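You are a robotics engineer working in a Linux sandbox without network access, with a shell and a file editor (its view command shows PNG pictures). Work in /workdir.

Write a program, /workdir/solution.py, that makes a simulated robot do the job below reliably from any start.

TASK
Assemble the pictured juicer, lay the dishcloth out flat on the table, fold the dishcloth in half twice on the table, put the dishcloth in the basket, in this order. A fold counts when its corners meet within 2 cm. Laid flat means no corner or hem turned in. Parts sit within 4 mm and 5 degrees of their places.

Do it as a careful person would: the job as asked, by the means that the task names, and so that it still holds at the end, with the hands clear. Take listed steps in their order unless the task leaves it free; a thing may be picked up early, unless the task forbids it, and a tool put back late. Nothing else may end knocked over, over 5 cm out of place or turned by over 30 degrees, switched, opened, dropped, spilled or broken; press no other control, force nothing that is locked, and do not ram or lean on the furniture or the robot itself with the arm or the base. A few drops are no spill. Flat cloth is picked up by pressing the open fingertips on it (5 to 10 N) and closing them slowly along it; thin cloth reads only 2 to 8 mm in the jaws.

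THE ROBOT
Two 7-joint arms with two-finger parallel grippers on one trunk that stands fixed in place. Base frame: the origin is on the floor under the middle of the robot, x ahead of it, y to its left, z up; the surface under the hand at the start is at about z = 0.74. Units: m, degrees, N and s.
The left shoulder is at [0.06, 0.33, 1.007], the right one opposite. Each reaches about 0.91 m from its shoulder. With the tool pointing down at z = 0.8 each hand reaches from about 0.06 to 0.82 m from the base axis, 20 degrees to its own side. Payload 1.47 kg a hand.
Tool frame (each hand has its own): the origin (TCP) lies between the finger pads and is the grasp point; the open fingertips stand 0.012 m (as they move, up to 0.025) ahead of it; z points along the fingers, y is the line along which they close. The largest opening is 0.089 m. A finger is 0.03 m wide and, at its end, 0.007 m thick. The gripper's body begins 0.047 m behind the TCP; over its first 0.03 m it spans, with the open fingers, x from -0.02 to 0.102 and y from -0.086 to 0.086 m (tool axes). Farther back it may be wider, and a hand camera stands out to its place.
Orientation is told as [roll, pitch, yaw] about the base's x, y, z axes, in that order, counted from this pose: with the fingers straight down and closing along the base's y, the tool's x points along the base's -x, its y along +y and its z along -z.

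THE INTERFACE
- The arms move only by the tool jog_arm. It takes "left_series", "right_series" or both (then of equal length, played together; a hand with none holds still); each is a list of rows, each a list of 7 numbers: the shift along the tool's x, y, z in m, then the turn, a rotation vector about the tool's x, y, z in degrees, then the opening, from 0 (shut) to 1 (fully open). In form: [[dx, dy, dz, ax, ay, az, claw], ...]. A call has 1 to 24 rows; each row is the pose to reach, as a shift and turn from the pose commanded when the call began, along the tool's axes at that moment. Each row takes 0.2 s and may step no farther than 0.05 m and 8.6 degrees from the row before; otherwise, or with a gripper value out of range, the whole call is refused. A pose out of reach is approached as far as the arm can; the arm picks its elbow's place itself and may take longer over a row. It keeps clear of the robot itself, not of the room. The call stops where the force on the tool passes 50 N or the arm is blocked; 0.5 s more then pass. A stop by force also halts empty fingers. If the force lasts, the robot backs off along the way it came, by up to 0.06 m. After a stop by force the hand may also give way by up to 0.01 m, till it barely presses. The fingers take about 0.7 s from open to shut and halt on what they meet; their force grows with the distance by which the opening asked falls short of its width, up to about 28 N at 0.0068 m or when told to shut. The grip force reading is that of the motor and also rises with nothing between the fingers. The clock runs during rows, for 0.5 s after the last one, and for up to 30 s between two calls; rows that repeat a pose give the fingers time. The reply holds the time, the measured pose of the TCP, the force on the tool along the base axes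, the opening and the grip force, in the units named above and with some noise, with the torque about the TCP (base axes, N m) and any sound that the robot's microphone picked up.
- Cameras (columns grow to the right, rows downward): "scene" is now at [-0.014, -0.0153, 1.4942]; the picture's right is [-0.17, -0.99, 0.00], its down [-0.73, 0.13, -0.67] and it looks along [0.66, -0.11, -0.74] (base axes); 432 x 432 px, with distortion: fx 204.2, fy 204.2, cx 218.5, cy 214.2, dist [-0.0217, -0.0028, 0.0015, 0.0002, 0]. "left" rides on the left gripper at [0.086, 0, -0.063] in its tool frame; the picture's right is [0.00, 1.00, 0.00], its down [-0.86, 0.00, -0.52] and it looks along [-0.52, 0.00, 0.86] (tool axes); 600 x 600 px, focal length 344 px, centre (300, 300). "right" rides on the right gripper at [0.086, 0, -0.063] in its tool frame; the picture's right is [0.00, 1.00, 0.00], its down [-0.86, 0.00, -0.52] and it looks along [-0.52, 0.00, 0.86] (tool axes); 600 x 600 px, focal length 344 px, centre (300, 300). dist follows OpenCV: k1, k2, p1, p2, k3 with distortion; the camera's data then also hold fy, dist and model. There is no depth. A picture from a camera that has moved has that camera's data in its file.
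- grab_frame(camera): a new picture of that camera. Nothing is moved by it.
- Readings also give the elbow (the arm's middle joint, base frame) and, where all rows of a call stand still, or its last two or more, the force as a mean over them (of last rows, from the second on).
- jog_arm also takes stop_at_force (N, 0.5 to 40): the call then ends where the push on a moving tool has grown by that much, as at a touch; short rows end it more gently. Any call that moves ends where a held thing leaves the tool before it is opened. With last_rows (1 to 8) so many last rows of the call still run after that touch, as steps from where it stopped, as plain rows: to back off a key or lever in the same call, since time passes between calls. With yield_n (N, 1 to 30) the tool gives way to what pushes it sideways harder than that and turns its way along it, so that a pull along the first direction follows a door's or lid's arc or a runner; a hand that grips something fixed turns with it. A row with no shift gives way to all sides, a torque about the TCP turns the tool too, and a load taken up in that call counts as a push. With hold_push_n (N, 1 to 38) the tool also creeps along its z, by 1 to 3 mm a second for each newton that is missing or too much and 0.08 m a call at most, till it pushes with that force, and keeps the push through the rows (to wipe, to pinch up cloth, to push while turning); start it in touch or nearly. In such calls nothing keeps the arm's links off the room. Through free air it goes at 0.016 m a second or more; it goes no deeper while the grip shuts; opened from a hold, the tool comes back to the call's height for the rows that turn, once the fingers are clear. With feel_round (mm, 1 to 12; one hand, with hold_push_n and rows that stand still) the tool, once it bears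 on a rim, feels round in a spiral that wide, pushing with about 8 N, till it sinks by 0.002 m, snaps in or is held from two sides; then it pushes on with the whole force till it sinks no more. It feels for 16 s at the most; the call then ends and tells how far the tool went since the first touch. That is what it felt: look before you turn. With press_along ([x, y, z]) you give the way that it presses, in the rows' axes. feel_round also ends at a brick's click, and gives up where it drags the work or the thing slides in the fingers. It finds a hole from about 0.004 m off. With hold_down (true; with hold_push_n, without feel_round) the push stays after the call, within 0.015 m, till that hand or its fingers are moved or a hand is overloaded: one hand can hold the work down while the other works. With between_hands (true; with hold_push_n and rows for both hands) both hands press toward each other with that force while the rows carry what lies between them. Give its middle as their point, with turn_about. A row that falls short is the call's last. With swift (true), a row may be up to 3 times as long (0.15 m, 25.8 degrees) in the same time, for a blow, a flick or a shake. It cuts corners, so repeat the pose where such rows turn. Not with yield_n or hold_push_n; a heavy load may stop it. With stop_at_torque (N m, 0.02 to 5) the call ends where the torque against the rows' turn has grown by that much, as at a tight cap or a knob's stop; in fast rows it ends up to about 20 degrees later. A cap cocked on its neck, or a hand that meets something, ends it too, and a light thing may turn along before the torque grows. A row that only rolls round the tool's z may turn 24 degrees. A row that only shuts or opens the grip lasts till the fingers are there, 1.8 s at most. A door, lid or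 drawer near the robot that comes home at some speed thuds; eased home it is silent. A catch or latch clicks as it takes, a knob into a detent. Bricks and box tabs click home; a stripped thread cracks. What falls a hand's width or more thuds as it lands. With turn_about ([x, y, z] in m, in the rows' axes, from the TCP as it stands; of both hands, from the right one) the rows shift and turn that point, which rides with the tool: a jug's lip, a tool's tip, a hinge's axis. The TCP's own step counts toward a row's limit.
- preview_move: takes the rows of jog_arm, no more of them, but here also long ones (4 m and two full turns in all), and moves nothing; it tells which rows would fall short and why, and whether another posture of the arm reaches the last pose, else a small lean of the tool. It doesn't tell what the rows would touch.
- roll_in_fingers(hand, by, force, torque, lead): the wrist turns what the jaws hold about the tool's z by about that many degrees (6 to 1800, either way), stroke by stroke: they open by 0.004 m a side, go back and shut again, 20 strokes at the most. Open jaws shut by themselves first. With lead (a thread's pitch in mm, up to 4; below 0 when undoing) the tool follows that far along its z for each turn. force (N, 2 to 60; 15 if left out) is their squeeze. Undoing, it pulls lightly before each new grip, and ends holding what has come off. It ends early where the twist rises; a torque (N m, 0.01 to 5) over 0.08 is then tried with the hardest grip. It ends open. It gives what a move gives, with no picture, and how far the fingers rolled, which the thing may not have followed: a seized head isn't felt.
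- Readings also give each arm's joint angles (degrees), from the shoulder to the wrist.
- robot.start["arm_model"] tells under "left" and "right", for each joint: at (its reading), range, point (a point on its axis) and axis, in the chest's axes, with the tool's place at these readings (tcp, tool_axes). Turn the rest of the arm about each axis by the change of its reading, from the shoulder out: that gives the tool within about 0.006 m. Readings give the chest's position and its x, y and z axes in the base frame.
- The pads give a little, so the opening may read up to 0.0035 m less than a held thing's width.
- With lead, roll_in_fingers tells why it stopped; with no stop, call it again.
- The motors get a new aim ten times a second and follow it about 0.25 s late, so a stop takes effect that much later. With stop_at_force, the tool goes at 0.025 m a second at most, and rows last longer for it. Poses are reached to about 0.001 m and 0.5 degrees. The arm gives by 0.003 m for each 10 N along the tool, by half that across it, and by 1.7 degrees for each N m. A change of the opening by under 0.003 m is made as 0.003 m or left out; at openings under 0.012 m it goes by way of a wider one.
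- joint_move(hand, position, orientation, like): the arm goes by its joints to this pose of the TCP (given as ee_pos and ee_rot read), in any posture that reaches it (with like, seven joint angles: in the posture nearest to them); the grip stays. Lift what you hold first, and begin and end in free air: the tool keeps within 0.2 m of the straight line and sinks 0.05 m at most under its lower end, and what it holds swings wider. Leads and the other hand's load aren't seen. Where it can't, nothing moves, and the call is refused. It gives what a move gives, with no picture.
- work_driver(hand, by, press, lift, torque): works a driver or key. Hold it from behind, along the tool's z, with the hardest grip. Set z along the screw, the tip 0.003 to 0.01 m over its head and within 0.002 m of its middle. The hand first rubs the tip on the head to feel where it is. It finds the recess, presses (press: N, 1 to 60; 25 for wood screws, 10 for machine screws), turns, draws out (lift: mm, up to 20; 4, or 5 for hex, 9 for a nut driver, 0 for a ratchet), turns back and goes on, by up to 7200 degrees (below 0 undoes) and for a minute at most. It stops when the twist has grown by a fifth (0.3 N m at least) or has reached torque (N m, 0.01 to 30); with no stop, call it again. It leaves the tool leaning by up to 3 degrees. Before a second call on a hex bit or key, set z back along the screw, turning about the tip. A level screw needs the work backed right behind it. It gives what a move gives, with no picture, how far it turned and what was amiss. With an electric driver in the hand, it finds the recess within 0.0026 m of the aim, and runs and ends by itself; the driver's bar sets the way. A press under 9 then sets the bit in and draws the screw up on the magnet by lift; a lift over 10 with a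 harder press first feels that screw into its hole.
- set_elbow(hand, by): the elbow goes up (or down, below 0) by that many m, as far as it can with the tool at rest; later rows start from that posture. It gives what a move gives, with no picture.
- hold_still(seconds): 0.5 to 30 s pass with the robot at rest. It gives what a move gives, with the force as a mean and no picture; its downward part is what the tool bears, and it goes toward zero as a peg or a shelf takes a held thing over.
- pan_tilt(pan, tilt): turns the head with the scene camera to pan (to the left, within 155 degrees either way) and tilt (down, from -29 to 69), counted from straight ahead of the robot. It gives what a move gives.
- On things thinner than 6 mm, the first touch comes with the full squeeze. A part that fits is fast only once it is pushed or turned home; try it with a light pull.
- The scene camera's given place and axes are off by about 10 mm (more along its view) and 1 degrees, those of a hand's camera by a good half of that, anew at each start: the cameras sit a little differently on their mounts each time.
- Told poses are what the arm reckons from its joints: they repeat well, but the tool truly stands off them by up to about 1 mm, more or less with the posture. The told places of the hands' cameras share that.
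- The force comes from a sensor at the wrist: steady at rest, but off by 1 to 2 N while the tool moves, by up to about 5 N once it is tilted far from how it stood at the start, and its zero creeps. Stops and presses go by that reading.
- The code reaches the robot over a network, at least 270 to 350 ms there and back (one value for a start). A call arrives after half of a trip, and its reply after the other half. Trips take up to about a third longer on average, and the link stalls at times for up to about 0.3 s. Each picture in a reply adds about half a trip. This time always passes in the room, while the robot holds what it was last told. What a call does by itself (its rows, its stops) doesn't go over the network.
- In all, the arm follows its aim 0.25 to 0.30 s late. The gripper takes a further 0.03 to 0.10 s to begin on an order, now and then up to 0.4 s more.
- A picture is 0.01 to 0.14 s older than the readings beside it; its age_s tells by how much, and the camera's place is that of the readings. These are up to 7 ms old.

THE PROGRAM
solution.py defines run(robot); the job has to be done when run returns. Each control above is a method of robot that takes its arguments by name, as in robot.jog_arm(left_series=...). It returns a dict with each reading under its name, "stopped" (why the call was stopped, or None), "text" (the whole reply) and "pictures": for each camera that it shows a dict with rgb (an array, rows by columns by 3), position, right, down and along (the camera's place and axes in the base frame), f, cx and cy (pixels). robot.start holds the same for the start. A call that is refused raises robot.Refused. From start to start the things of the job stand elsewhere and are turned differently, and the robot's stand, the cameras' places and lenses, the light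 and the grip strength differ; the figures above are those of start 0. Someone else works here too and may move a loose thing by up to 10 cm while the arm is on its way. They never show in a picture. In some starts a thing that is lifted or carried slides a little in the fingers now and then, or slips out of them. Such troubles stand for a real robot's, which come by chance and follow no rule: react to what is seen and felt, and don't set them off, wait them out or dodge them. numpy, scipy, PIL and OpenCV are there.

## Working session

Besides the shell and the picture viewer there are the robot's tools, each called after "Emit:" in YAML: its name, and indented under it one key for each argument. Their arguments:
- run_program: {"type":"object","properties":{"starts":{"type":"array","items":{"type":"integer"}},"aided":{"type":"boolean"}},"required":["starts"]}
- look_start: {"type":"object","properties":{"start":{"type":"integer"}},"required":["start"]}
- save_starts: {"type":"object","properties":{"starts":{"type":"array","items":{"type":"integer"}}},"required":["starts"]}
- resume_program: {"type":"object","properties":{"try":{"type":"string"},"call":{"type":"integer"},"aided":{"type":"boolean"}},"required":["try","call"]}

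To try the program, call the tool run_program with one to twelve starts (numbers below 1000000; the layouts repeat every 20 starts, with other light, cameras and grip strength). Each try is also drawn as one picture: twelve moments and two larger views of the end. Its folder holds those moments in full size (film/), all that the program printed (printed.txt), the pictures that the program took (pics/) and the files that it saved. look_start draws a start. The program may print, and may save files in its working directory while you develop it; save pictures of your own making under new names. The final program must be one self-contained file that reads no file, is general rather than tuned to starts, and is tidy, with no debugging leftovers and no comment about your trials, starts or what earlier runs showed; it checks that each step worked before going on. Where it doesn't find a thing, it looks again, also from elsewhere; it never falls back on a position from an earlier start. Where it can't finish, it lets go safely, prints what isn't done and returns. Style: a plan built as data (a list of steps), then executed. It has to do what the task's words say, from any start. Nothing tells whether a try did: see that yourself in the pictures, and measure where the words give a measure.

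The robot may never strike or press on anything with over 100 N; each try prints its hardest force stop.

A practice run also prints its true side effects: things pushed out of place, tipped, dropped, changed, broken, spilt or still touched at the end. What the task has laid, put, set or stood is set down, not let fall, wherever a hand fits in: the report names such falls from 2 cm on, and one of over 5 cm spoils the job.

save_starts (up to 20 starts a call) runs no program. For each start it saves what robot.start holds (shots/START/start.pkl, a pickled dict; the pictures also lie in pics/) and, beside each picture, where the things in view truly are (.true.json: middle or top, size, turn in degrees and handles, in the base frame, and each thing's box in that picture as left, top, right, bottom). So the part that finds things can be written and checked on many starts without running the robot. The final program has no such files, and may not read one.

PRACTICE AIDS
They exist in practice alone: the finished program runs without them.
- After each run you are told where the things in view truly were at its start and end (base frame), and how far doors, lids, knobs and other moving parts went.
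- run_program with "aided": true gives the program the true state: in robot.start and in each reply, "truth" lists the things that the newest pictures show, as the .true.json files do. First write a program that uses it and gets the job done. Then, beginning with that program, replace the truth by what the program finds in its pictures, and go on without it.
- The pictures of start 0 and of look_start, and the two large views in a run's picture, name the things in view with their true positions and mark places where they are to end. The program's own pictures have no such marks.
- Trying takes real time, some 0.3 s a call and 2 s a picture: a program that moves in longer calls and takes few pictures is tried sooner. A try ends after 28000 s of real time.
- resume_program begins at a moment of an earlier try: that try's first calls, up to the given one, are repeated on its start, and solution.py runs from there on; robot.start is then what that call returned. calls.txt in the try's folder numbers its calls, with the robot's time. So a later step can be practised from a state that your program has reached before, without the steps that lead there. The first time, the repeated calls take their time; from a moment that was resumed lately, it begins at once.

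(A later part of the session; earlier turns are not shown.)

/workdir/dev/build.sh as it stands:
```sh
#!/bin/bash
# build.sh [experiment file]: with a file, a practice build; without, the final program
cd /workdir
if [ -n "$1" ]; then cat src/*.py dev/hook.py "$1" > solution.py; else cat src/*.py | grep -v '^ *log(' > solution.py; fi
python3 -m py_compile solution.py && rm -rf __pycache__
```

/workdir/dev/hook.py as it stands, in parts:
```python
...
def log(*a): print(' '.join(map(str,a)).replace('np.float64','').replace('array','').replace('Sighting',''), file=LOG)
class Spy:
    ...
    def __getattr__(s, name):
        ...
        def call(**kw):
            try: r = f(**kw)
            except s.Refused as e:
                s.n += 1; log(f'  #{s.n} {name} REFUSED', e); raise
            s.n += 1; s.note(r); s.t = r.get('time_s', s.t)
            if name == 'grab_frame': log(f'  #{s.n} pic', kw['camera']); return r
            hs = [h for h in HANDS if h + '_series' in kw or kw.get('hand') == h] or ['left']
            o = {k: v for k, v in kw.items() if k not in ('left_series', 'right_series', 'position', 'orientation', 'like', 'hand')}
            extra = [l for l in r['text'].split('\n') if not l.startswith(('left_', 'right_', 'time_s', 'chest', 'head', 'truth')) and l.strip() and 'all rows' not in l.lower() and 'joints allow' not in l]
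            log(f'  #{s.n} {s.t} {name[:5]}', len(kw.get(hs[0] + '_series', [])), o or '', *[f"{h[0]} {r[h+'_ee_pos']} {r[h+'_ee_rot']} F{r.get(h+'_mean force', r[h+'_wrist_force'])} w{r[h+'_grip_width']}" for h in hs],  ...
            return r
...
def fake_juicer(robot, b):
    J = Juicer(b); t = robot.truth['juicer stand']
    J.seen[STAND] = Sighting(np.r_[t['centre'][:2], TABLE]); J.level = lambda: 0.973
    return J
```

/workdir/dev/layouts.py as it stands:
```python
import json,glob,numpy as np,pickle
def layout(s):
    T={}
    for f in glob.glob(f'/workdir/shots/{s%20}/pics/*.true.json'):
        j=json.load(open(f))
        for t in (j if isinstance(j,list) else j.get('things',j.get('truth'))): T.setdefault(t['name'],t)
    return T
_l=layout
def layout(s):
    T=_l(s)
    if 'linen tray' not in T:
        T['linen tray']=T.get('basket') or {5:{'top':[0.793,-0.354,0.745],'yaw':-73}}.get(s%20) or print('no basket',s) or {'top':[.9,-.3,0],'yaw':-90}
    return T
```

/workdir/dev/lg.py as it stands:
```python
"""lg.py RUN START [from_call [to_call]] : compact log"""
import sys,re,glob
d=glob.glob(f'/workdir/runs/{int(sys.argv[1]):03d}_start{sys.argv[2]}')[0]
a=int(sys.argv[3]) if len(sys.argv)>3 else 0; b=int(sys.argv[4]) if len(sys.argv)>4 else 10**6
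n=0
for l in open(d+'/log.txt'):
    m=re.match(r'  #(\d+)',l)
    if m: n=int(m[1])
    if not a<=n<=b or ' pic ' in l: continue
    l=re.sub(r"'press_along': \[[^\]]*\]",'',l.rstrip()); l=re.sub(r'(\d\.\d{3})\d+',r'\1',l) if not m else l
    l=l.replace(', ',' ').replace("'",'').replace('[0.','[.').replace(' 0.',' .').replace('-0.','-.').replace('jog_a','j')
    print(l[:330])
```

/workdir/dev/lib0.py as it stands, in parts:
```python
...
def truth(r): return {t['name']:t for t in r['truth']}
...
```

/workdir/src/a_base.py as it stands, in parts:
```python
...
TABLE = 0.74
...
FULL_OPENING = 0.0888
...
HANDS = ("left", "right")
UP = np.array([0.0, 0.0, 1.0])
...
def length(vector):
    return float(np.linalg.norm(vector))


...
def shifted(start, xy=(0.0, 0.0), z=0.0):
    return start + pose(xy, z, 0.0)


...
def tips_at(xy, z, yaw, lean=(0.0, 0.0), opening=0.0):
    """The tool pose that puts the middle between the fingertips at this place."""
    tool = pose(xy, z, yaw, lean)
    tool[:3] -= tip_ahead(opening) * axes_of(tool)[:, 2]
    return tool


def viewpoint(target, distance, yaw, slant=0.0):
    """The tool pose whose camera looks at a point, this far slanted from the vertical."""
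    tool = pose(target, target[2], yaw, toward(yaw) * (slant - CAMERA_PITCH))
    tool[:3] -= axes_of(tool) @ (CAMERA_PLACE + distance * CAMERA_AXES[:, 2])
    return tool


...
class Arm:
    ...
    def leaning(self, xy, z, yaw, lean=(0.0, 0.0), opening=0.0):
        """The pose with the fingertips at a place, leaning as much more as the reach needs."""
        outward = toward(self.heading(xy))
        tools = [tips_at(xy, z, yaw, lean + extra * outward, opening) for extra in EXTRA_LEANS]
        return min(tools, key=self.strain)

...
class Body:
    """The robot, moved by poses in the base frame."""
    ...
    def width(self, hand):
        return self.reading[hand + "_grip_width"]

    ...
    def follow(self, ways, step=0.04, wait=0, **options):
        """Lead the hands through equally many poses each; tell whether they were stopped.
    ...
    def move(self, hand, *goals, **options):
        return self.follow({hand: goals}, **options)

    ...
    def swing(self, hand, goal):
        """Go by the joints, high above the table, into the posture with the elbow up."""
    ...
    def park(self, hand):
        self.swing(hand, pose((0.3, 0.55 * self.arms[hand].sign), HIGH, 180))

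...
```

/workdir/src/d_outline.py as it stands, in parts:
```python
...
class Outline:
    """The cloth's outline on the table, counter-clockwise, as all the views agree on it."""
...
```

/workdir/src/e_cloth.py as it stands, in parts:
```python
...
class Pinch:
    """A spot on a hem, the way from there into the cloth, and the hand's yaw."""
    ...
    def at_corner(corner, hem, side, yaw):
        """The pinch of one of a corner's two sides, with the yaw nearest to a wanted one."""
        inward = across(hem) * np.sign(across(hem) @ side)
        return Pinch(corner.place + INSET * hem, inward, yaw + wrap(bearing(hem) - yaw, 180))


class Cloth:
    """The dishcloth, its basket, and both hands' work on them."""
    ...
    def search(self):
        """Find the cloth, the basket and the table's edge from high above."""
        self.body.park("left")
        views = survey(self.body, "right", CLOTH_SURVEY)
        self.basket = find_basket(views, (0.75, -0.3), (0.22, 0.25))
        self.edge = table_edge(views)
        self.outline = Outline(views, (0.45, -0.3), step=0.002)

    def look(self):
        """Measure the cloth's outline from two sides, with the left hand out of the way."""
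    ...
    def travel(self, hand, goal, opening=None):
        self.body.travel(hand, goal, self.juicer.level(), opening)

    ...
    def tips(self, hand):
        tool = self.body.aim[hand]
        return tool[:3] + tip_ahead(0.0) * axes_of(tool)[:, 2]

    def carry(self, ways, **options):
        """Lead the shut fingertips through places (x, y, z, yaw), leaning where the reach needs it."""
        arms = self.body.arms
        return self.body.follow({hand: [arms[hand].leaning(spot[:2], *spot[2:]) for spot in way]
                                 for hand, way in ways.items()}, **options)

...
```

```bash
cd /workdir && sed -i 's/print(l\[:330\])/print(l[:260])/' dev/lg.py; for s in 24 26 28 29 31; do echo == $s; python3 dev/lg.py 15 $s 17 | grep -E "^(pinch|hung|stre|over|laid)|STOP|reach|hold_push" | cut -c1-250; done; python3 dev/lg.py 15 21 30 30 | head -1; grep -h "#30" runs/015_start21/log.txt | cut -c200-700
```

```text
== 24
pinches {left: Pinch(place=([ .340 -.108]) inward=([-.480 -.877 ]) yaw=151.283) right: Pinch(place=([ .528 -.155]) inward=([ .010 -.999]) yaw=180.605)}
  #21 46.2 j 17 {hold_push_n: 7 } r [.5299 -.1637 .7674] [.2 .0 -179.6] F[-.71 -1.41 6.24] w0.0
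pinched right .0 (CLOTH [[.576 -.149 .741] [.561 -.326 .741] [.345 -.262 .741] [.327 -.099 .741]] .45 .793)
  #26 56.4 j 17 {hold_push_n: 7 } r [.5298 -.1722 .7687] [.1 .1 -179.6] F[-.49 -1.41 6.06] w0.0
pinched right .0 (CLOTH [[.574 -.153 .741] [.556 -.332 .742] [.348 -.264 .741] [.327 -.098 .741]] .5 .778)
== 26
pinches {left: Pinch(place=([ .409 -.306]) inward=([-.587 -.809]) yaw=144.035) right: Pinch(place=([ .592 -.416]) inward=([-.364 -.931]) yaw=158.625)}
  #21 46.9 j 17 {hold_push_n: 7 } r [.5923 -.4255 .7659] [.2 .2 158.4] F[-.63 -.36 5.86] w0.0025
pinched right .002 (CLOTH [[.605 -.418 .741] [.554 -.567 .741] [.348 -.469 .741] [.395 -.295 .741]] .45 .781)
  #26 64.3 j 17 {hold_push_n: 7 } l [.4032 -.3133 .7673] [.2 6.3 144.1] F[-.45 -.27 5.98] w0.0
pinched left .0 (CLOTH [[.605 -.417 .741] [.554 -.567 .741] [.348 -.469 .741] [.401 -.291 .741]] .45 .781)
  #31 80.0 j 17 {hold_push_n: 7 } l [.398 -.3197 .7672] [.6 6.1 144.2] F[-.13 .34 6.37] w0.0029
pinched left .002 (CLOTH [[.605 -.417 .741] [.554 -.567 .741] [.348 -.469 .741] [.383 -.307 .746]] .46 .78)
  #33 85.0 j 18  l [.3417 -.3784 1.1674] [35.4 14.0 -176.8] F[.6 .1 -.4] w0.0025 r [.5654 -.3955 1.1824] [.0 -.2 -179.9] F[.3 .4 -.1] w0.0025  left hand out of reach approached as far as the arm can: row 15 (row 15: the arm would meet the other arm; 
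hung (CLOTH [[.581 -.392 1.141] [.612 -.387 .799] [.326 -.403 .781] [.327 -.39 1.147]] .1 1.172)
  #34 88.2 j 11 {stop_at_force: 3} l [.339 -.3783 1.1682] [35.5 14.0 -176.9] F[.7 -.1 -.1] w0.0025 r [.5743 -.3945 1.1834] [.1 1.0 180.0] F[-.2 .7 -.1] w0.0025  left hand out of reach approached as far as the arm can: row 1 (row 1: the arm would meet
stretched .230 (CLOTH [[.591 -.391 1.141] [.617 -.395 .798] [.328 -.401 .782] [.324 -.39 1.148]] .08 1.172)
  #36 91.9 j 11  l [.3383 -.4482 1.1667] [46.8 14.7 -173.8] F[.5 .0 -.2] w0.0025 r [.5668 -.4724 1.1769] [-.2 .0 -179.6] F[.1 .4 -.2] w0.0025  left hand out of reach approached as far as the arm can: row 3 (row 3: the arm is stretched; short by .006 
over (CLOTH [[.583 -.468 1.134] [.597 -.484 .79] [.311 -.491 .785] [.324 -.464 1.148]] .11 1.166)
  #37 93.3 j 24  l [.338 -.4564 1.1624] [48.4 14.9 -173.4] F[.5 -.1 .3] w0.0025 r [.5675 -.5062 1.163] [-.2 .0 -179.6] F[.0 .7 .3] w0.0025  left hand out of reach approached as far as the arm can: row 1 (row 1: the arm is stretched; short by .03 m an
laid (CLOTH [[.583 -.502 1.121] [.588 -.515 .775] [.299 -.486 .782] [.324 -.472 1.144]] .09 1.153)
  #39 96.3 j 5  l [.3381 -.4553 1.1648] [48.4 14.9 -173.4] F[.2 .1 -.1] w0.0236 r [.5678 -.5061 1.175] [-.2 .0 -179.6] F[.2 .4 .2] w0.0243  left hand out of reach approached as far as the arm can: row 1 (row 1: the arm is stretched; short by .009 m a
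== 28
pinches {left: Pinch(place=([ .314 -.097]) inward=([-.662 -.749]) yaw=138.530) right: Pinch(place=([ .508 -.230]) inward=([-.618 -.785]) yaw=141.768)}
  #21 42.7 j 17 {hold_push_n: 7 } r [.505 -.2365 .7663] [-.1 .3 141.9] F[-1.12 -.22 5.81] w0.0023
pinched right .002 (CLOTH [[.514 -.246 .75] [.454 -.385 .741] [.238 -.25 .741] [.299 -.086 .741]] .47 .786)
  #26 66.4 j 17 {hold_push_n: 7 } l [.3094 -.1058 .7663] [.2 .3 138.3] F[-.88 .19 6.71] w0.0
  #27 67.7 j 1  l [.3088 -.1037 .7689] [.1 -.1 138.4] F[-.1 .0 .0] w0.0 STOP stopped in row 1 (left hand): the held thing left the tool
pinched left .0 (CLOTH [[.514 -.246 .751] [.454 -.385 .741] [.238 -.25 .741] [.302 -.08 .741]] .48 .786)
  #31 82.2 j 17 {hold_push_n: 7 } l [.304 -.1109 .7663] [-.1 .1 138.4] F[-.38 .59 6.6] w0.0
  #32 83.4 j 1  l [.3038 -.1094 .77] [-.1 -.1 138.4] F[.0 -.2 .0] w0.0 STOP stopped in row 1 (left hand): the held thing left the tool
pinched left .0 (CLOTH [[.514 -.246 .751] [.454 -.384 .741] [.238 -.25 .741] [.296 -.077 .741]] .48 .786)
== 29
pinches {left: Pinch(place=([ .347 -.020]) inward=([-.728 -.685]) yaw=133.250) right: Pinch(place=([ .501 -.162]) inward=([-.283 -.959]) yaw=163.548)}
  #20 44.4 j 17 {hold_push_n: 7 } r [.5017 -.1709 .7667] [.1 .4 163.5] F[-.73 -.72 5.97] w0.003
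pinched right .003 (CLOTH [[.505 -.171 .743] [.451 -.308 .741] [.265 -.155 .741] [.332 -.007 .741]] .42 .797)
  #24 58.7 j 17 {hold_push_n: 7 } l [.3432 -.0277 .7655] [.1 .1 133.0] F[-.86 -.24 5.96] w0.0
  #25 59.9 j 1  l [.3428 -.0253 .77] [.0 -.2 133.1] F[-.4 -.4 .4] w0.0 STOP stopped in row 1 (left hand): the held thing left the tool
pinched left .0 (CLOTH [[.505 -.171 .743] [.451 -.308 .741] [.265 -.155 .741] [.334 -.001 .741]] .43 .797)
  #29 71.4 j 17 {hold_push_n: 7 } l [.3368 -.0326 .7657] [-.1 -.1 133.0] F[-.46 .16 6.35] w0.0
pinched left .0 (CLOTH [[.505 -.171 .743] [.451 -.308 .741] [.265 -.155 .741] [.334 .006 .741]] .45 .797)
== 31
pinches {left: Pinch(place=([ .284 -.264 ]) inward=([-.248 -.968]) yaw=165.616) right: Pinch(place=([ .492 -.308 ]) inward=([-.143 -.989]) yaw=171.732)}
  #21 50.4 j 17 {hold_push_n: 7 } r [.4931 -.3164 .767] [.1 .1 171.8] F[-.52 -.79 6.61] w0.0023
pinched right .002 (CLOTH [[.505 -.305 .742] [.508 -.481 .741] [.285 -.439 .741] [.257 -.262 .741]] .43 .797)
  #24 58.9 j 9  l [.3158 -.237 .9781] [.1 -.1 166.2] F[.0 .2 .0] w0.0387  left hand out of reach approached as far as the arm can: row 3 (row 3: the arm would meet the other arm; short by .013 m and .0 degrees) {left hand out of reach approached as f
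  #25 60.0 j 3  l [.316 -.2367 .9785] [.2 -.1 166.2] F[.2 .3 -.3] w0.0421  left hand out of reach approached as far as the arm can: row 1 (row 1: the arm would meet the other arm; short by .025 m and .0 degrees) {left hand out of reach approached as 
  #27 61.6 j 3  l [.316 -.2368 .9785] [.2 -.1 166.2] F[.1 .0 -.2] w0.0421  left hand out of reach approached as far as the arm can: row 1 (row 1: the arm would meet the other arm; short by .029 m and .0 degrees) {left hand out of reach approached as 
  #28 62.7 j 5  l [.316 -.2368 .9784] [.2 -.1 166.2] F[.0 .3 -.1] w0.0387  left hand out of reach approached as far as the arm can: row 1 (row 1: the arm would meet the other arm; short by .036 m and .0 degrees) {left hand out of reach approached as 
  #30 81.6 j 12  l [.3725 -.4806 1.148] [58.3 17.7 -169.9] F[.2 -.1 -.3] w0.0016 r [.6286 -.5192 1.1607] [2.0 5.6 180.0] F[-.1 .2 -.2] w0.0023  left hand out of reach approached as far as the arm can: row 8 (row 8: the arm is stretched; short by .018 m and 3.0
ached as far as the arm can: row 8 (row 8: the arm is stretched; short by 0.018 m and 3.0 degrees) {'left hand out of reach, approached as far as the arm can': 'row 8 (row 8: the arm is stretched; short by 0.018 m and 3.0 degrees)'}
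```

```bash
cd /workdir && python3 - <<'E'
exec(open('dev/layouts.py').read())
L=[[round(v,3) for v in layout(s)['juicer stand']['centre'][:2]] for s in range(20)]
open('dev/hook.py','a').write(f'''STANDS = {L}
def layout_index(robot):
    return int(np.argmin(np.linalg.norm(np.array(STANDS) - robot.truth['juicer stand']['centre'][:2], axis=1)))
''')
E
python3 - <<'E'
import re
p='/workdir/dev/hook.py'; s=open(p).read()
s=s.replace("""{k:v for k,v in r.items() if k not in s.start and k not in ('truth','stopped','text') and 'mean' not in k and 'allow' not in k and 'stopped' not in k and k!='heard'} or '')""","""{k:v for k,v in r.items() if k not in s.start and k not in ('truth','stopped','text') and 'mean' not in k and 'allow' not in k and 'stopped' not in k and 'reach' not in k and k!='heard'} or '')""")
s=s.replace("""extra = [l for l in r['text']""","""extra = [l.replace('out of reach, approached as far as the arm can', 'OOR') for l in r['text']""")
s=s.replace("'orientation', 'like', 'hand')}","'orientation', 'like', 'hand', 'press_along')}")
open(p,'w').write(s)
E
cat > dev/x4.py <<'E'
def kin(robot, b, C, k):
    lyaw, elbow = [(0, 0), (180, 0), (0, -0.1), (180, -0.1)][k]
    el = lambda: (b.reading['left_elbow'], b.reading['right_elbow'], np.round(b.reading['left_joint angles']), np.round(b.reading['right_joint angles']))
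    for xe in (0.195, 0.245, 0.295, 0.345):
        b.park('left'); b.park('right')
        xl, xr, top = xe + 0.03, xe + 0.29, TABLE + 0.39
        b.swing('right', b.arms['right'].leaning((xr, -0.2), top, 180))
        if elbow:
            b.reading = robot.set_elbow(hand='right', by=elbow)
        b.swing('left', b.arms['left'].leaning((xl, -0.1), top, lyaw))
        b.follow({h: [np.r_[b.aim[h], 0]] for h in HANDS})
        log('KIN', k, xe, el())
        for y in np.arange(-0.2, -0.56, -0.04):
            t = robot.t
            h = C.carry({'left': [np.r_[xl, y, top, lyaw]], 'right': [np.r_[xr, y, top, 180]]}, step=0.03)
            log('KIN  y %.2f' % y, h, round(robot.t - t, 1), el())
            if h: break
        y = C.tips('left')[1]
        a = np.linspace(0.1, math.pi / 2, 14); t = robot.t
        h = C.carry({hand: [np.r_[x, y + (-0.1 - y) * math.sin(q) ** 1.38, TABLE + 0.09 + 0.3 * abs(math.cos(q)) ** 1.38, yaw] for q in a] for hand, x, yaw in (('left', xl, lyaw), ('right', xr, 180))})
        log('KIN lay', h, round(robot.t - t, 1), el())
COMBOS = [(o, out) for o in (0.04, 0.05, 0.06) for out in (-0.008, 0.0, 0.005, 0.011)]
def pinches(robot, b, C, k):
    C.search(); h = 'right'
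    for n in range(13):
        c3 = np.array(robot.truth['dishcloth']['own_corners'][3])
        b.travel(h, viewpoint(np.r_[c3[:2] + (-0.03, 0), TABLE], 0.27, 180, 10), 0.86, FULL_OPENING)
        v = b.look(h); c3 = np.array(robot.truth['dishcloth']['own_corners'][3])
        O = Outline([v], c3, half=0.12); c = min(O.corners, key=lambda c: length(c.place - c3[:2]))
        log('PIN seen', np.round((c.place - c3[:2]) * 1000), round(c.quality, 2), c3)
        if n == 12: break
        o, out = COMBOS[(n * 5 + k * 7) % 12]
        p = Pinch.at_corner(replace(c, place=c3[:2]), c.backward, c.onward, 150)
        tool = tips_at(p.place + (out + o / 2) * p.inward, TABLE, p.yaw, (0, 0), o)
        b.move(h, np.r_[shifted(tool, z=0.07), o]); b.move(h, shifted(tool, z=0.008), step=0.02)
        down = b.aim[h]
        b.move(h, *(np.r_[down, e] for e in [o] * 6 + list(np.linspace(o, 0, 12))), wait=2, hold_push_n=7)
        w0 = b.width(h); up = tips_at(p.place + (out + o / 2) * p.inward, TABLE + 0.07, p.yaw)
        for _ in range(2):
            if not b.move(h, up, step=0.015): break
        rel = lambda: np.round((np.array(robot.truth['dishcloth']['own_corners'][3]) - C.tips(h)) @ np.array([[*p.inward, 0], [*c.backward, 0], UP]).T * 1000)
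        w1, r1 = b.width(h), rel()
        end = tips_at(p.place + (out + o / 2 - 0.008) * p.inward, TABLE + 0.004, p.yaw)
        b.move(h, shifted(end, z=0.015), end, step=0.015); r2 = rel()
        b.move(h, np.r_[end, 0.03], wait=1); b.move(h, shifted(end, z=0.05), step=0.02)
        log('PIN', o, out, 'w', w0, w1, 'lifted', r1, 'down', r2, 'released', rel())
def experiment(robot):
    b = Body(robot); C = Cloth(b, fake_juicer(robot, b)); i = layout_index(robot)
    if i in (1, 13, 15, 16): kin(robot, b, C, (1, 13, 15, 16).index(i))
    else: pinches(robot, b, C, i)
E
dev/build.sh dev/x4.py
```

```text
no basket 1
```

Emit:
run_program:
  starts: [21,33,35,36,22,23,24,25,28,29]
  aided: true

```text
start 21: the program ran to its end; ended at 95 s after 36 calls; force stops 0; side effects: none; picture: runs/016_start21/film.png
truly, at the start (base frame, m): juicer stand middle [0.459, 0.149, 0.754], turned 21.0 degrees; juice cup middle [0.63, 0.479, 0.781], turned 11.0 degrees; pip strainer middle [0.454, 0.47, 0.757], turned -89.0 degrees; pulp sieve middle [0.651, 0.135, 0.753], turned 15.0 degrees; lemon cone middle [0.52, 0.352, 0.771], turned -89.0 degrees; dust dome middle [0.638, 0.334, 0.778], turned -89.0 degrees; lime cone middle [0.461, 0.302, 0.761], turned -89.0 degrees; dome grip middle [0.425, 0.365, 0.755], turned -89.0 degrees; dishcloth middle [0.515, -0.263, 0.755], its own corners [[0.676, -0.249, 0.741], [0.618, -0.372, 0.741], [0.367, -0.291, 0.741], [0.464, -0.093, 0.741]], 44% lying open; table top [0.735, 0.315, 0.74], turned 90.0 degrees; linen tray top [0.839, -0.284, 0.745], turned -103.0 degrees; draining tray middle [0.544, 0.404, 0.746], turned -89.0 degrees
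truly, at the end (base frame, m): juicer stand middle [0.459, 0.149, 0.754], turned 21.0 degrees; juice cup middle [0.63, 0.479, 0.781], turned 11.0 degrees; pip strainer middle [0.454, 0.47, 0.757], turned -89.0 degrees; lemon cone middle [0.52, 0.352, 0.771], turned -89.0 degrees; dust dome middle [0.638, 0.334, 0.778], turned -89.0 degrees; lime cone middle [0.461, 0.302, 0.761], turned -89.0 degrees; dome grip middle [0.425, 0.365, 0.755], turned -89.0 degrees; dishcloth middle [0.515, -0.263, 0.755], its own corners [[0.676, -0.249, 0.741], [0.618, -0.372, 0.741], [0.367, -0.291, 0.741], [0.464, -0.093, 0.741]], 44% lying open; linen tray top [0.839, -0.284, 0.745], turned -103.0 degrees; basket middle [0.839, -0.284, 0.76], turned -103.0 degrees; leaflet middle [0.855, 0.208, 0.873], turned -98.0 degrees

start 33: the program ran to its end; ended at 101 s after 36 calls; force stops 0; side effects: none; picture: runs/016_start33/film.png
truly, at the start (base frame, m): juicer stand middle [0.338, 0.189, 0.754], turned -56.0 degrees; juice cup middle [0.517, 0.537, 0.781], turned 9.0 degrees; pip strainer middle [0.341, 0.535, 0.757], turned -91.0 degrees; pulp sieve middle [0.567, 0.175, 0.753], turned -162.0 degrees; lemon cone middle [0.402, 0.414, 0.771], turned -91.0 degrees; dust dome middle [0.519, 0.392, 0.778], turned -91.0 degrees; lime cone middle [0.342, 0.367, 0.761], turned -91.0 degrees; dome grip middle [0.307, 0.431, 0.755], turned -91.0 degrees; dishcloth middle [0.429, -0.123, 0.754], its own corners [[0.557, -0.08, 0.741], [0.528, -0.253, 0.741], [0.331, -0.115, 0.741], [0.354, 0.04, 0.741]], 46% lying open; table top [0.635, 0.365, 0.74], turned 90.0 degrees; linen tray top [0.777, -0.225, 0.745], turned -116.0 degrees; draining tray middle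 [0.428, 0.465, 0.746], turned -91.0 degrees
truly, at the end (base frame, m): juicer stand middle [0.338, 0.189, 0.754], turned -56.0 degrees; juice cup middle [0.517, 0.537, 0.781], turned 9.0 degrees; pip strainer middle [0.341, 0.535, 0.757], turned -91.0 degrees; pulp sieve middle [0.567, 0.175, 0.753], turned -162.0 degrees; lemon cone middle [0.402, 0.414, 0.771], turned -91.0 degrees; dust dome middle [0.519, 0.392, 0.778], turned -91.0 degrees; lime cone middle [0.342, 0.367, 0.761], turned -91.0 degrees; dome grip middle [0.307, 0.431, 0.755], turned -91.0 degrees; dishcloth middle [0.429, -0.123, 0.754], its own corners [[0.557, -0.08, 0.741], [0.528, -0.253, 0.741], [0.331, -0.115, 0.741], [0.354, 0.04, 0.741]], 46% lying open; table top [0.635, 0.365, 0.74], turned 90.0 degrees; linen tray top [0.777, -0.225, 0.745], turned -116.0 degrees; basket middle [0.777, -0.225, 0.76], turned -116.0 degrees; leaflet middle [0.761, 0.226, 0.873], turned -87.0 degrees

start 35: the program ran to its end; ended at 130 s after 54 calls; force stops 0; side effects: none; picture: runs/016_start35/film.png
truly, at the start (base frame, m): juicer stand middle [0.445, 0.125, 0.754], turned 157.0 degrees; juice cup middle [0.583, 0.485, 0.781], turned 10.0 degrees; pip strainer middle [0.407, 0.48, 0.757], turned -90.0 degrees; pulp sieve middle [0.608, 0.151, 0.753], turned 68.0 degrees; lemon cone middle [0.47, 0.36, 0.771], turned -90.0 degrees; dust dome middle [0.587, 0.34, 0.778], turned -90.0 degrees; lime cone middle [0.41, 0.312, 0.761], turned -90.0 degrees; dome grip middle [0.375, 0.376, 0.755], turned -90.0 degrees; dishcloth middle [0.496, -0.279, 0.757], its own corners [[0.625, -0.249, 0.741], [0.574, -0.412, 0.741], [0.396, -0.264, 0.743], [0.439, -0.12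, 0.741]], 39% lying open; table top [0.685, 0.315, 0.74], turned 90.0 degrees; linen tray top [0.882, -0.249, 0.745], turned -74.0 degrees; draining tray middle [0.495, 0.412, 0.746], turned -90.0 degrees
truly, at the end (base frame, m): juicer stand middle [0.445, 0.125, 0.754], turned 157.0 degrees; juice cup middle [0.583, 0.485, 0.781], turned 10.0 degrees; pip strainer middle [0.407, 0.48, 0.757], turned -90.0 degrees; pulp sieve middle [0.608, 0.151, 0.753], turned 68.0 degrees; lemon cone middle [0.47, 0.36, 0.771], turned -90.0 degrees; dust dome middle [0.587, 0.34, 0.778], turned -90.0 degrees; lime cone middle [0.41, 0.312, 0.761], turned -90.0 degrees; dome grip middle [0.375, 0.376, 0.755], turned -90.0 degrees; dishcloth middle [0.496, -0.279, 0.757], its own corners [[0.625, -0.249, 0.741], [0.574, -0.412, 0.741], [0.396, -0.264, 0.743], [0.439, -0.12, 0.741]], 39% lying open; table top [0.685, 0.315, 0.74], turned 90.0 degrees; linen tray top [0.882, -0.249, 0.745], turned -74.0 degrees; basket middle [0.882, -0.249, 0.76], turned -74.0 degrees; leaflet middle [0.819, 0.159, 0.873], turned -87.0 degrees

start 36: the program ran to its end; ended at 129 s after 54 calls; force stops 0; side effects: none; picture: runs/016_start36/film.png
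truly, at the start (base frame, m): juicer stand middle [0.491, 0.149, 0.754], turned -65.0 degrees; juice cup middle [0.602, 0.498, 0.781], turned 83.0 degrees; pip strainer middle [0.458, 0.508, 0.757], turned 8.0 degrees; pulp sieve middle [0.663, 0.124, 0.753], turned -31.0 degrees; lemon cone middle [0.517, 0.365, 0.771], turned -92.0 degrees; dust dome middle [0.634, 0.34, 0.778], turned -92.0 degrees; lime cone middle [0.456, 0.319, 0.761], turned -92.0 degrees; dome grip middle [0.423, 0.384, 0.755], turned -92.0 degrees; dishcloth middle [0.53, -0.285, 0.754], its own corners [[0.666, -0.261, 0.741], [0.625, -0.404, 0.741], [0.438, -0.269, 0.745], [0.462, -0.117, 0.741]], 41% lying open; table top [0.735, 0.315, 0.74], turned 90.0 degrees; linen tray top [0.838, -0.242, 0.745], turned -81.0 degrees; draining tray middle [0.544, 0.416, 0.746], turned -92.0 degrees
truly, at the end (base frame, m): juicer stand middle [0.491, 0.149, 0.754], turned -65.0 degrees; juice cup middle [0.602, 0.498, 0.781], turned 83.0 degrees; pip strainer middle [0.458, 0.508, 0.757], turned 8.0 degrees; pulp sieve middle [0.663, 0.124, 0.753], turned -31.0 degrees; lemon cone middle [0.517, 0.365, 0.771], turned -92.0 degrees; dust dome middle [0.634, 0.34, 0.778], turned -92.0 degrees; lime cone middle [0.456, 0.319, 0.761], turned -92.0 degrees; dome grip middle [0.423, 0.384, 0.755], turned -92.0 degrees; dishcloth middle [0.53, -0.285, 0.754], its own corners [[0.666, -0.261, 0.741], [0.625, -0.404, 0.741], [0.438, -0.269, 0.745], [0.462, -0.117, 0.741]], 41% lying open; table top [0.735, 0.315, 0.74], turned 90.0 degrees; linen tray top [0.838, -0.242, 0.745], turned -81.0 degrees; basket middle [0.838, -0.242, 0.76], turned -81.0 degrees; leaflet middle [0.855, 0.155, 0.873],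 turned -91.0 degrees

start 22: the program ran to its end; ended at 331 s after 124 calls; force stops 0; side effects: none; picture: runs/016_start22/film.png
truly, at the start (base frame, m): juicer stand middle [0.43, 0.047, 0.754], turned -60.0 degrees; juice cup middle [0.573, 0.429, 0.781], turned 12.0 degrees; pip strainer middle [0.397, 0.419, 0.757], turned -88.0 degrees; pulp sieve middle [0.64, 0.087, 0.753], turned 80.0 degrees; lemon cone middle [0.464, 0.301, 0.771], turned -88.0 degrees; dust dome middle [0.581, 0.284, 0.778], turned -88.0 degrees; lime cone middle [0.405, 0.251, 0.761], turned -88.0 degrees; dome grip middle [0.368, 0.314, 0.755], turned -88.0 degrees; dishcloth middle [0.467, -0.27, 0.755], its own corners [[0.623, -0.24, 0.741], [0.557, -0.403, 0.741], [0.338, -0.27, 0.741], [0.417, -0.104, 0.741]], 45% lying open; table top [0.685, 0.265, 0.74], turned 90.0 degrees; linen tray top [0.742, -0.302, 0.745], turned -81.0 degrees; draining tray middle [0.487, 0.354, 0.746], turned -88.0 degrees; basket middle [0.742, -0.302, 0.76], turned -81.0 degrees
truly, at the end (base frame, m): juicer stand middle [0.43, 0.047, 0.754], turned -60.0 degrees; juice cup middle [0.573, 0.429, 0.781], turned 12.0 degrees; pip strainer middle [0.397, 0.419, 0.757], turned -88.0 degrees; pulp sieve middle [0.64, 0.087, 0.753], turned 80.0 degrees; lemon cone middle [0.464, 0.301, 0.771], turned -88.0 degrees; dust dome middle [0.581, 0.284, 0.778], turned -88.0 degrees; lime cone middle [0.405, 0.251, 0.761], turned -88.0 degrees; dome grip middle [0.368, 0.314, 0.755], turned -88.0 degrees; dishcloth middle [0.456, -0.16, 0.752], its own corners [[0.601, -0.188, 0.741], [0.439, -0.29, 0.741], [0.305, -0.113, 0.741], [0.421, -0.085, 0.741]], 35% lying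 open; table top [0.685, 0.265, 0.74], turned 90.0 degrees; linen tray top [0.742, -0.302, 0.745], turned -81.0 degrees

start 23: the program ran to its end; ended at 305 s after 124 calls; force stops 0; side effects: none; picture: runs/016_start23/film.png
truly, at the start (base frame, m): juicer stand middle [0.431, 0.0, 0.754], turned -69.0 degrees; juice cup middle [0.583, 0.385, 0.781], turned 10.0 degrees; pip strainer middle [0.388, 0.391, 0.757], turned 116.0 degrees; pulp sieve middle [0.639, 0.078, 0.753], turned -153.0 degrees; lemon cone middle [0.47, 0.26, 0.771], turned -90.0 degrees; dust dome middle [0.587, 0.24, 0.778], turned -90.0 degrees; lime cone middle [0.41, 0.212, 0.761], turned -90.0 degrees; dome grip middle [0.375, 0.276, 0.755], turned -90.0 degrees; dishcloth middle [0.461, -0.316, 0.755], its own corners [[0.603, -0.265, 0.741], [0.547, -0.415, 0.741], [0.363, -0.303, 0.744], [0.382, -0.164, 0.741]], 42% lying open; table top [0.685, 0.215, 0.74], turned 90.0 degrees; linen tray top [0.8, -0.346, 0.745], turned -98.0 degrees; draining tray middle [0.495, 0.312, 0.746], turned -90.0 degrees
truly, at the end (base frame, m): juicer stand middle [0.431, 0.0, 0.754], turned -69.0 degrees; juice cup middle [0.583, 0.385, 0.781], turned 10.0 degrees; pip strainer middle [0.388, 0.391, 0.757], turned 116.0 degrees; pulp sieve middle [0.639, 0.078, 0.753], turned -153.0 degrees; lemon cone middle [0.47, 0.26, 0.771], turned -90.0 degrees; dust dome middle [0.587, 0.24, 0.778], turned -90.0 degrees; lime cone middle [0.41, 0.212, 0.761], turned -90.0 degrees; dome grip middle [0.375, 0.276, 0.755], turned -90.0 degrees; dishcloth middle [0.451, -0.205, 0.753], its own corners [[0.559, -0.166, 0.741], [0.546, -0.363, 0.741], [0.308, -0.249, 0.741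], [0.431, -0.107, 0.741]], 45% lying open; table top [0.685, 0.215, 0.74], turned 90.0 degrees; linen tray top [0.8, -0.346, 0.745], turned -98.0 degrees

start 24: the program ran to its end; ended at 319 s after 124 calls; force stops 0; side effects: none; picture: runs/016_start24/film.png
truly, at the start (base frame, m): juicer stand middle [0.409, 0.132, 0.754], turned -135.0 degrees; juice cup middle [0.533, 0.485, 0.781], turned 10.0 degrees; pip strainer middle [0.357, 0.48, 0.757], turned -90.0 degrees; pulp sieve middle [0.585, 0.166, 0.753], turned 167.0 degrees; lemon cone middle [0.42, 0.36, 0.771], turned -90.0 degrees; dust dome middle [0.537, 0.34, 0.778], turned -90.0 degrees; lime cone middle [0.36, 0.312, 0.761], turned -90.0 degrees; dome grip middle [0.325, 0.376, 0.755], turned -90.0 degrees; dishcloth middle [0.435, -0.23, 0.756], its own corners [[0.542, -0.156, 0.741], [0.561, -0.325, 0.741], [0.343, -0.262, 0.741], [0.327, -0.099, 0.741]], 42% lying open; table top [0.635, 0.315, 0.74], turned 90.0 degrees; linen tray top [0.765, -0.295, 0.745], turned -77.0 degrees; draining tray middle [0.445, 0.412, 0.746], turned -90.0 degrees; leaflet middle [0.767, 0.165, 0.873], turned -88.0 degrees; basket middle [0.765, -0.295, 0.76], turned -77.0 degrees
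truly, at the end (base frame, m): juicer stand middle [0.409, 0.132, 0.754], turned -135.0 degrees; juice cup middle [0.533, 0.485, 0.781], turned 10.0 degrees; pip strainer middle [0.357, 0.48, 0.757], turned -90.0 degrees; pulp sieve middle [0.585, 0.166, 0.753], turned 167.0 degrees; lemon cone middle [0.42, 0.36, 0.771], turned -90.0 degrees; dust dome middle [0.537, 0.34, 0.778], turned -90.0 degrees; lime cone middle [0.36, 0.312, 0.761], turned -90.0 degrees; dome grip middle [0.325, 0.376, 0.755], turned -90.0 degrees; dishcloth middle [0.346, -0.098, 0.749], its own corners [[0.478, -0.053, 0.741], [0.469, -0.248, 0.744], [0.254, -0.204, 0.741], [0.287, -0.012, 0.741]], 51% lying open; table top [0.635, 0.315, 0.74], turned 90.0 degrees; linen tray top [0.765, -0.295, 0.745], turned -77.0 degrees; draining tray middle [0.445, 0.412, 0.746], turned -90.0 degrees

start 25: the program ran to its end; ended at 338 s after 125 calls; force stops 0; side effects: none; picture: runs/016_start25/film.png
truly, at the start (base frame, m): juicer stand middle [0.329, 0.007, 0.754], turned 159.0 degrees; juice cup middle [0.483, 0.385, 0.781], turned 10.0 degrees; pip strainer middle [0.296, 0.394, 0.757], turned -15.0 degrees; pulp sieve middle [0.526, 0.059, 0.753], turned 56.0 degrees; lemon cone middle [0.37, 0.26, 0.771], turned -90.0 degrees; dust dome middle [0.487, 0.24, 0.778], turned -90.0 degrees; lime cone middle [0.31, 0.212, 0.761], turned -90.0 degrees; dome grip middle [0.275, 0.276, 0.755], turned -90.0 degrees; dishcloth middle [0.371, -0.365, 0.751], its own corners [[0.5, -0.371, 0.741], [0.404, -0.5, 0.741], [0.272, -0.328, 0.747], [0.355, -0.192, 0.741]], 45% lying open; table top [0.585, 0.215, 0.74], turned 90.0 degrees; draining tray middle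 [0.395, 0.312, 0.746], turned -90.0 degrees; leaflet middle [0.714, 0.083, 0.873], turned -91.0 degrees
truly, at the end (base frame, m): juicer stand middle [0.329, 0.007, 0.754], turned 159.0 degrees; juice cup middle [0.483, 0.385, 0.781], turned 10.0 degrees; pip strainer middle [0.296, 0.394, 0.757], turned -15.0 degrees; pulp sieve middle [0.526, 0.059, 0.753], turned 56.0 degrees; lemon cone middle [0.37, 0.26, 0.771], turned -90.0 degrees; dust dome middle [0.487, 0.24, 0.778], turned -90.0 degrees; lime cone middle [0.31, 0.212, 0.761], turned -90.0 degrees; dome grip middle [0.275, 0.276, 0.755], turned -90.0 degrees; dishcloth middle [0.379, -0.209, 0.748], its own corners [[0.521, -0.284, 0.741], [0.348, -0.403, 0.744], [0.269, -0.139, 0.741], [0.35, -0.074, 0.741]], 51% lying open; table top [0.585, 0.215, 0.74], turned 90.0 degrees; linen tray top [0.793, -0.354, 0.745], turned -73.0 degrees; draining tray middle [0.395, 0.312, 0.746], turned -90.0 degrees; leaflet middle [0.714, 0.083, 0.873], turned -91.0 degrees

start 28: the program ran to its end; ended at 307 s after 124 calls; force stops 1, the hardest at 50 N; side effects: none; picture: runs/016_start28/film.png
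truly, at the start (base frame, m): juicer stand middle [0.386, 0.048, 0.754], turned -89.0 degrees; juice cup middle [0.47, 0.43, 0.781], turned 10.0 degrees; pip strainer middle [0.295, 0.425, 0.757], turned -90.0 degrees; pulp sieve middle [0.53, 0.093, 0.753], turned 83.0 degrees; lemon cone middle [0.357, 0.305, 0.771], turned -90.0 degrees; dust dome middle [0.474, 0.285, 0.778], turned -90.0 degrees; lime cone middle [0.297, 0.257, 0.761], turned -90.0 degrees; dome grip middle [0.262, 0.322, 0.755], turned -90.0 degrees; dishcloth middle [0.362, -0.258, 0.752], its own corners [[0.523, -0.241, 0.741], [0.454, -0.385, 0.741], [0.238, -0.25, 0.741], [0.302, -0.087, 0.741]], 47% lying open; table top [0.585, 0.265, 0.74], turned 90.0 degrees; linen tray top [0.657, -0.336, 0.745], turned -109.0 degrees; draining tray middle [0.382, 0.357, 0.746], turned -90.0 degrees; basket middle [0.657, -0.336, 0.76], turned -109.0 degrees; leaflet middle [0.718, 0.111, 0.873], turned -96.0 degrees
truly, at the end (base frame, m): juicer stand middle [0.39, 0.058, 0.754], turned -88.0 degrees; juice cup middle [0.47, 0.43, 0.781], turned 10.0 degrees; pip strainer middle [0.295, 0.425, 0.757], turned -90.0 degrees; pulp sieve middle [0.53, 0.093, 0.753], turned 83.0 degrees; lemon cone middle [0.357, 0.305, 0.771], turned -90.0 degrees; dust dome middle [0.474, 0.285, 0.778], turned -90.0 degrees; lime cone middle [0.297, 0.257, 0.761], turned -90.0 degrees; dome grip middle [0.262, 0.322, 0.755], turned -90.0 degrees; dishcloth middle [0.364, -0.154, 0.751], its own corners [[0.52, -0.143, 0.741], [0.444, -0.315, 0.741], [0.202, -0.178, 0.741], [0.36, -0.003, 0.741]], 55% lying open; table top [0.585, 0.265, 0.74], turned 90.0 degrees; linen tray top [0.657, -0.336, 0.745], turned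 -109.0 degrees; draining tray middle [0.382, 0.357, 0.746], turned -90.0 degrees; leaflet middle [0.718, 0.111, 0.873], turned -96.0 degrees

start 29: the program ran to its end; ended at 308 s after 123 calls; force stops 0; side effects: none; picture: runs/016_start29/film.png
truly, at the start (base frame, m): juicer stand middle [0.294, 0.15, 0.754], turned 10.0 degrees; juice cup middle [0.473, 0.539, 0.781], turned 5.0 degrees; pip strainer middle [0.297, 0.548, 0.757], turned -95.0 degrees; pulp sieve middle [0.498, 0.203, 0.753], turned -2.0 degrees; lemon cone middle [0.35, 0.424, 0.771], turned -95.0 degrees; dust dome middle [0.465, 0.394, 0.778], turned -95.0 degrees; lime cone middle [0.286, 0.381, 0.761], turned -95.0 degrees; dome grip middle [0.257, 0.448, 0.755], turned -95.0 degrees; dishcloth middle [0.376, -0.181, 0.755], its own corners [[0.505, -0.172, 0.741], [0.451, -0.308, 0.741], [0.265, -0.155, 0.741], [0.333, -0.008, 0.741]], 42% lying open; table top [0.585, 0.365, 0.74], turned 90.0 degrees; linen tray top [0.695, -0.234, 0.745], turned -62.0 degrees; draining tray middle [0.379, 0.473, 0.746], turned -95.0 degrees; leaflet middle [0.713, 0.235, 0.873], turned -91.0 degrees
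truly, at the end (base frame, m): juicer stand middle [0.294, 0.15, 0.754], turned 10.0 degrees; juice cup middle [0.473, 0.539, 0.781], turned 5.0 degrees; pip strainer middle [0.297, 0.548, 0.757], turned -95.0 degrees; pulp sieve middle [0.498, 0.203, 0.753], turned -2.0 degrees; lemon cone middle [0.35, 0.424, 0.771], turned -95.0 degrees; dust dome middle [0.465, 0.394, 0.778], turned -95.0 degrees; lime cone middle [0.286, 0.381, 0.761], turned -95.0 degrees; dome grip middle [0.257, 0.448, 0.755], turned -95.0 degrees; dishcloth middle [0.345, -0.041, 0.751], its own corners [[0.44, -0.067, 0.741], [0.463, -0.174, 0.744], [0.174, -0.123, 0.749], [0.315, -0.007, 0.741]], 45% lying open; table top [0.585, 0.365, 0.74], turned 90.0 degrees; linen tray top [0.695, -0.234, 0.745], turned -62.0 degrees; draining tray middle [0.379, 0.473, 0.746], turned -95.0 degrees
```

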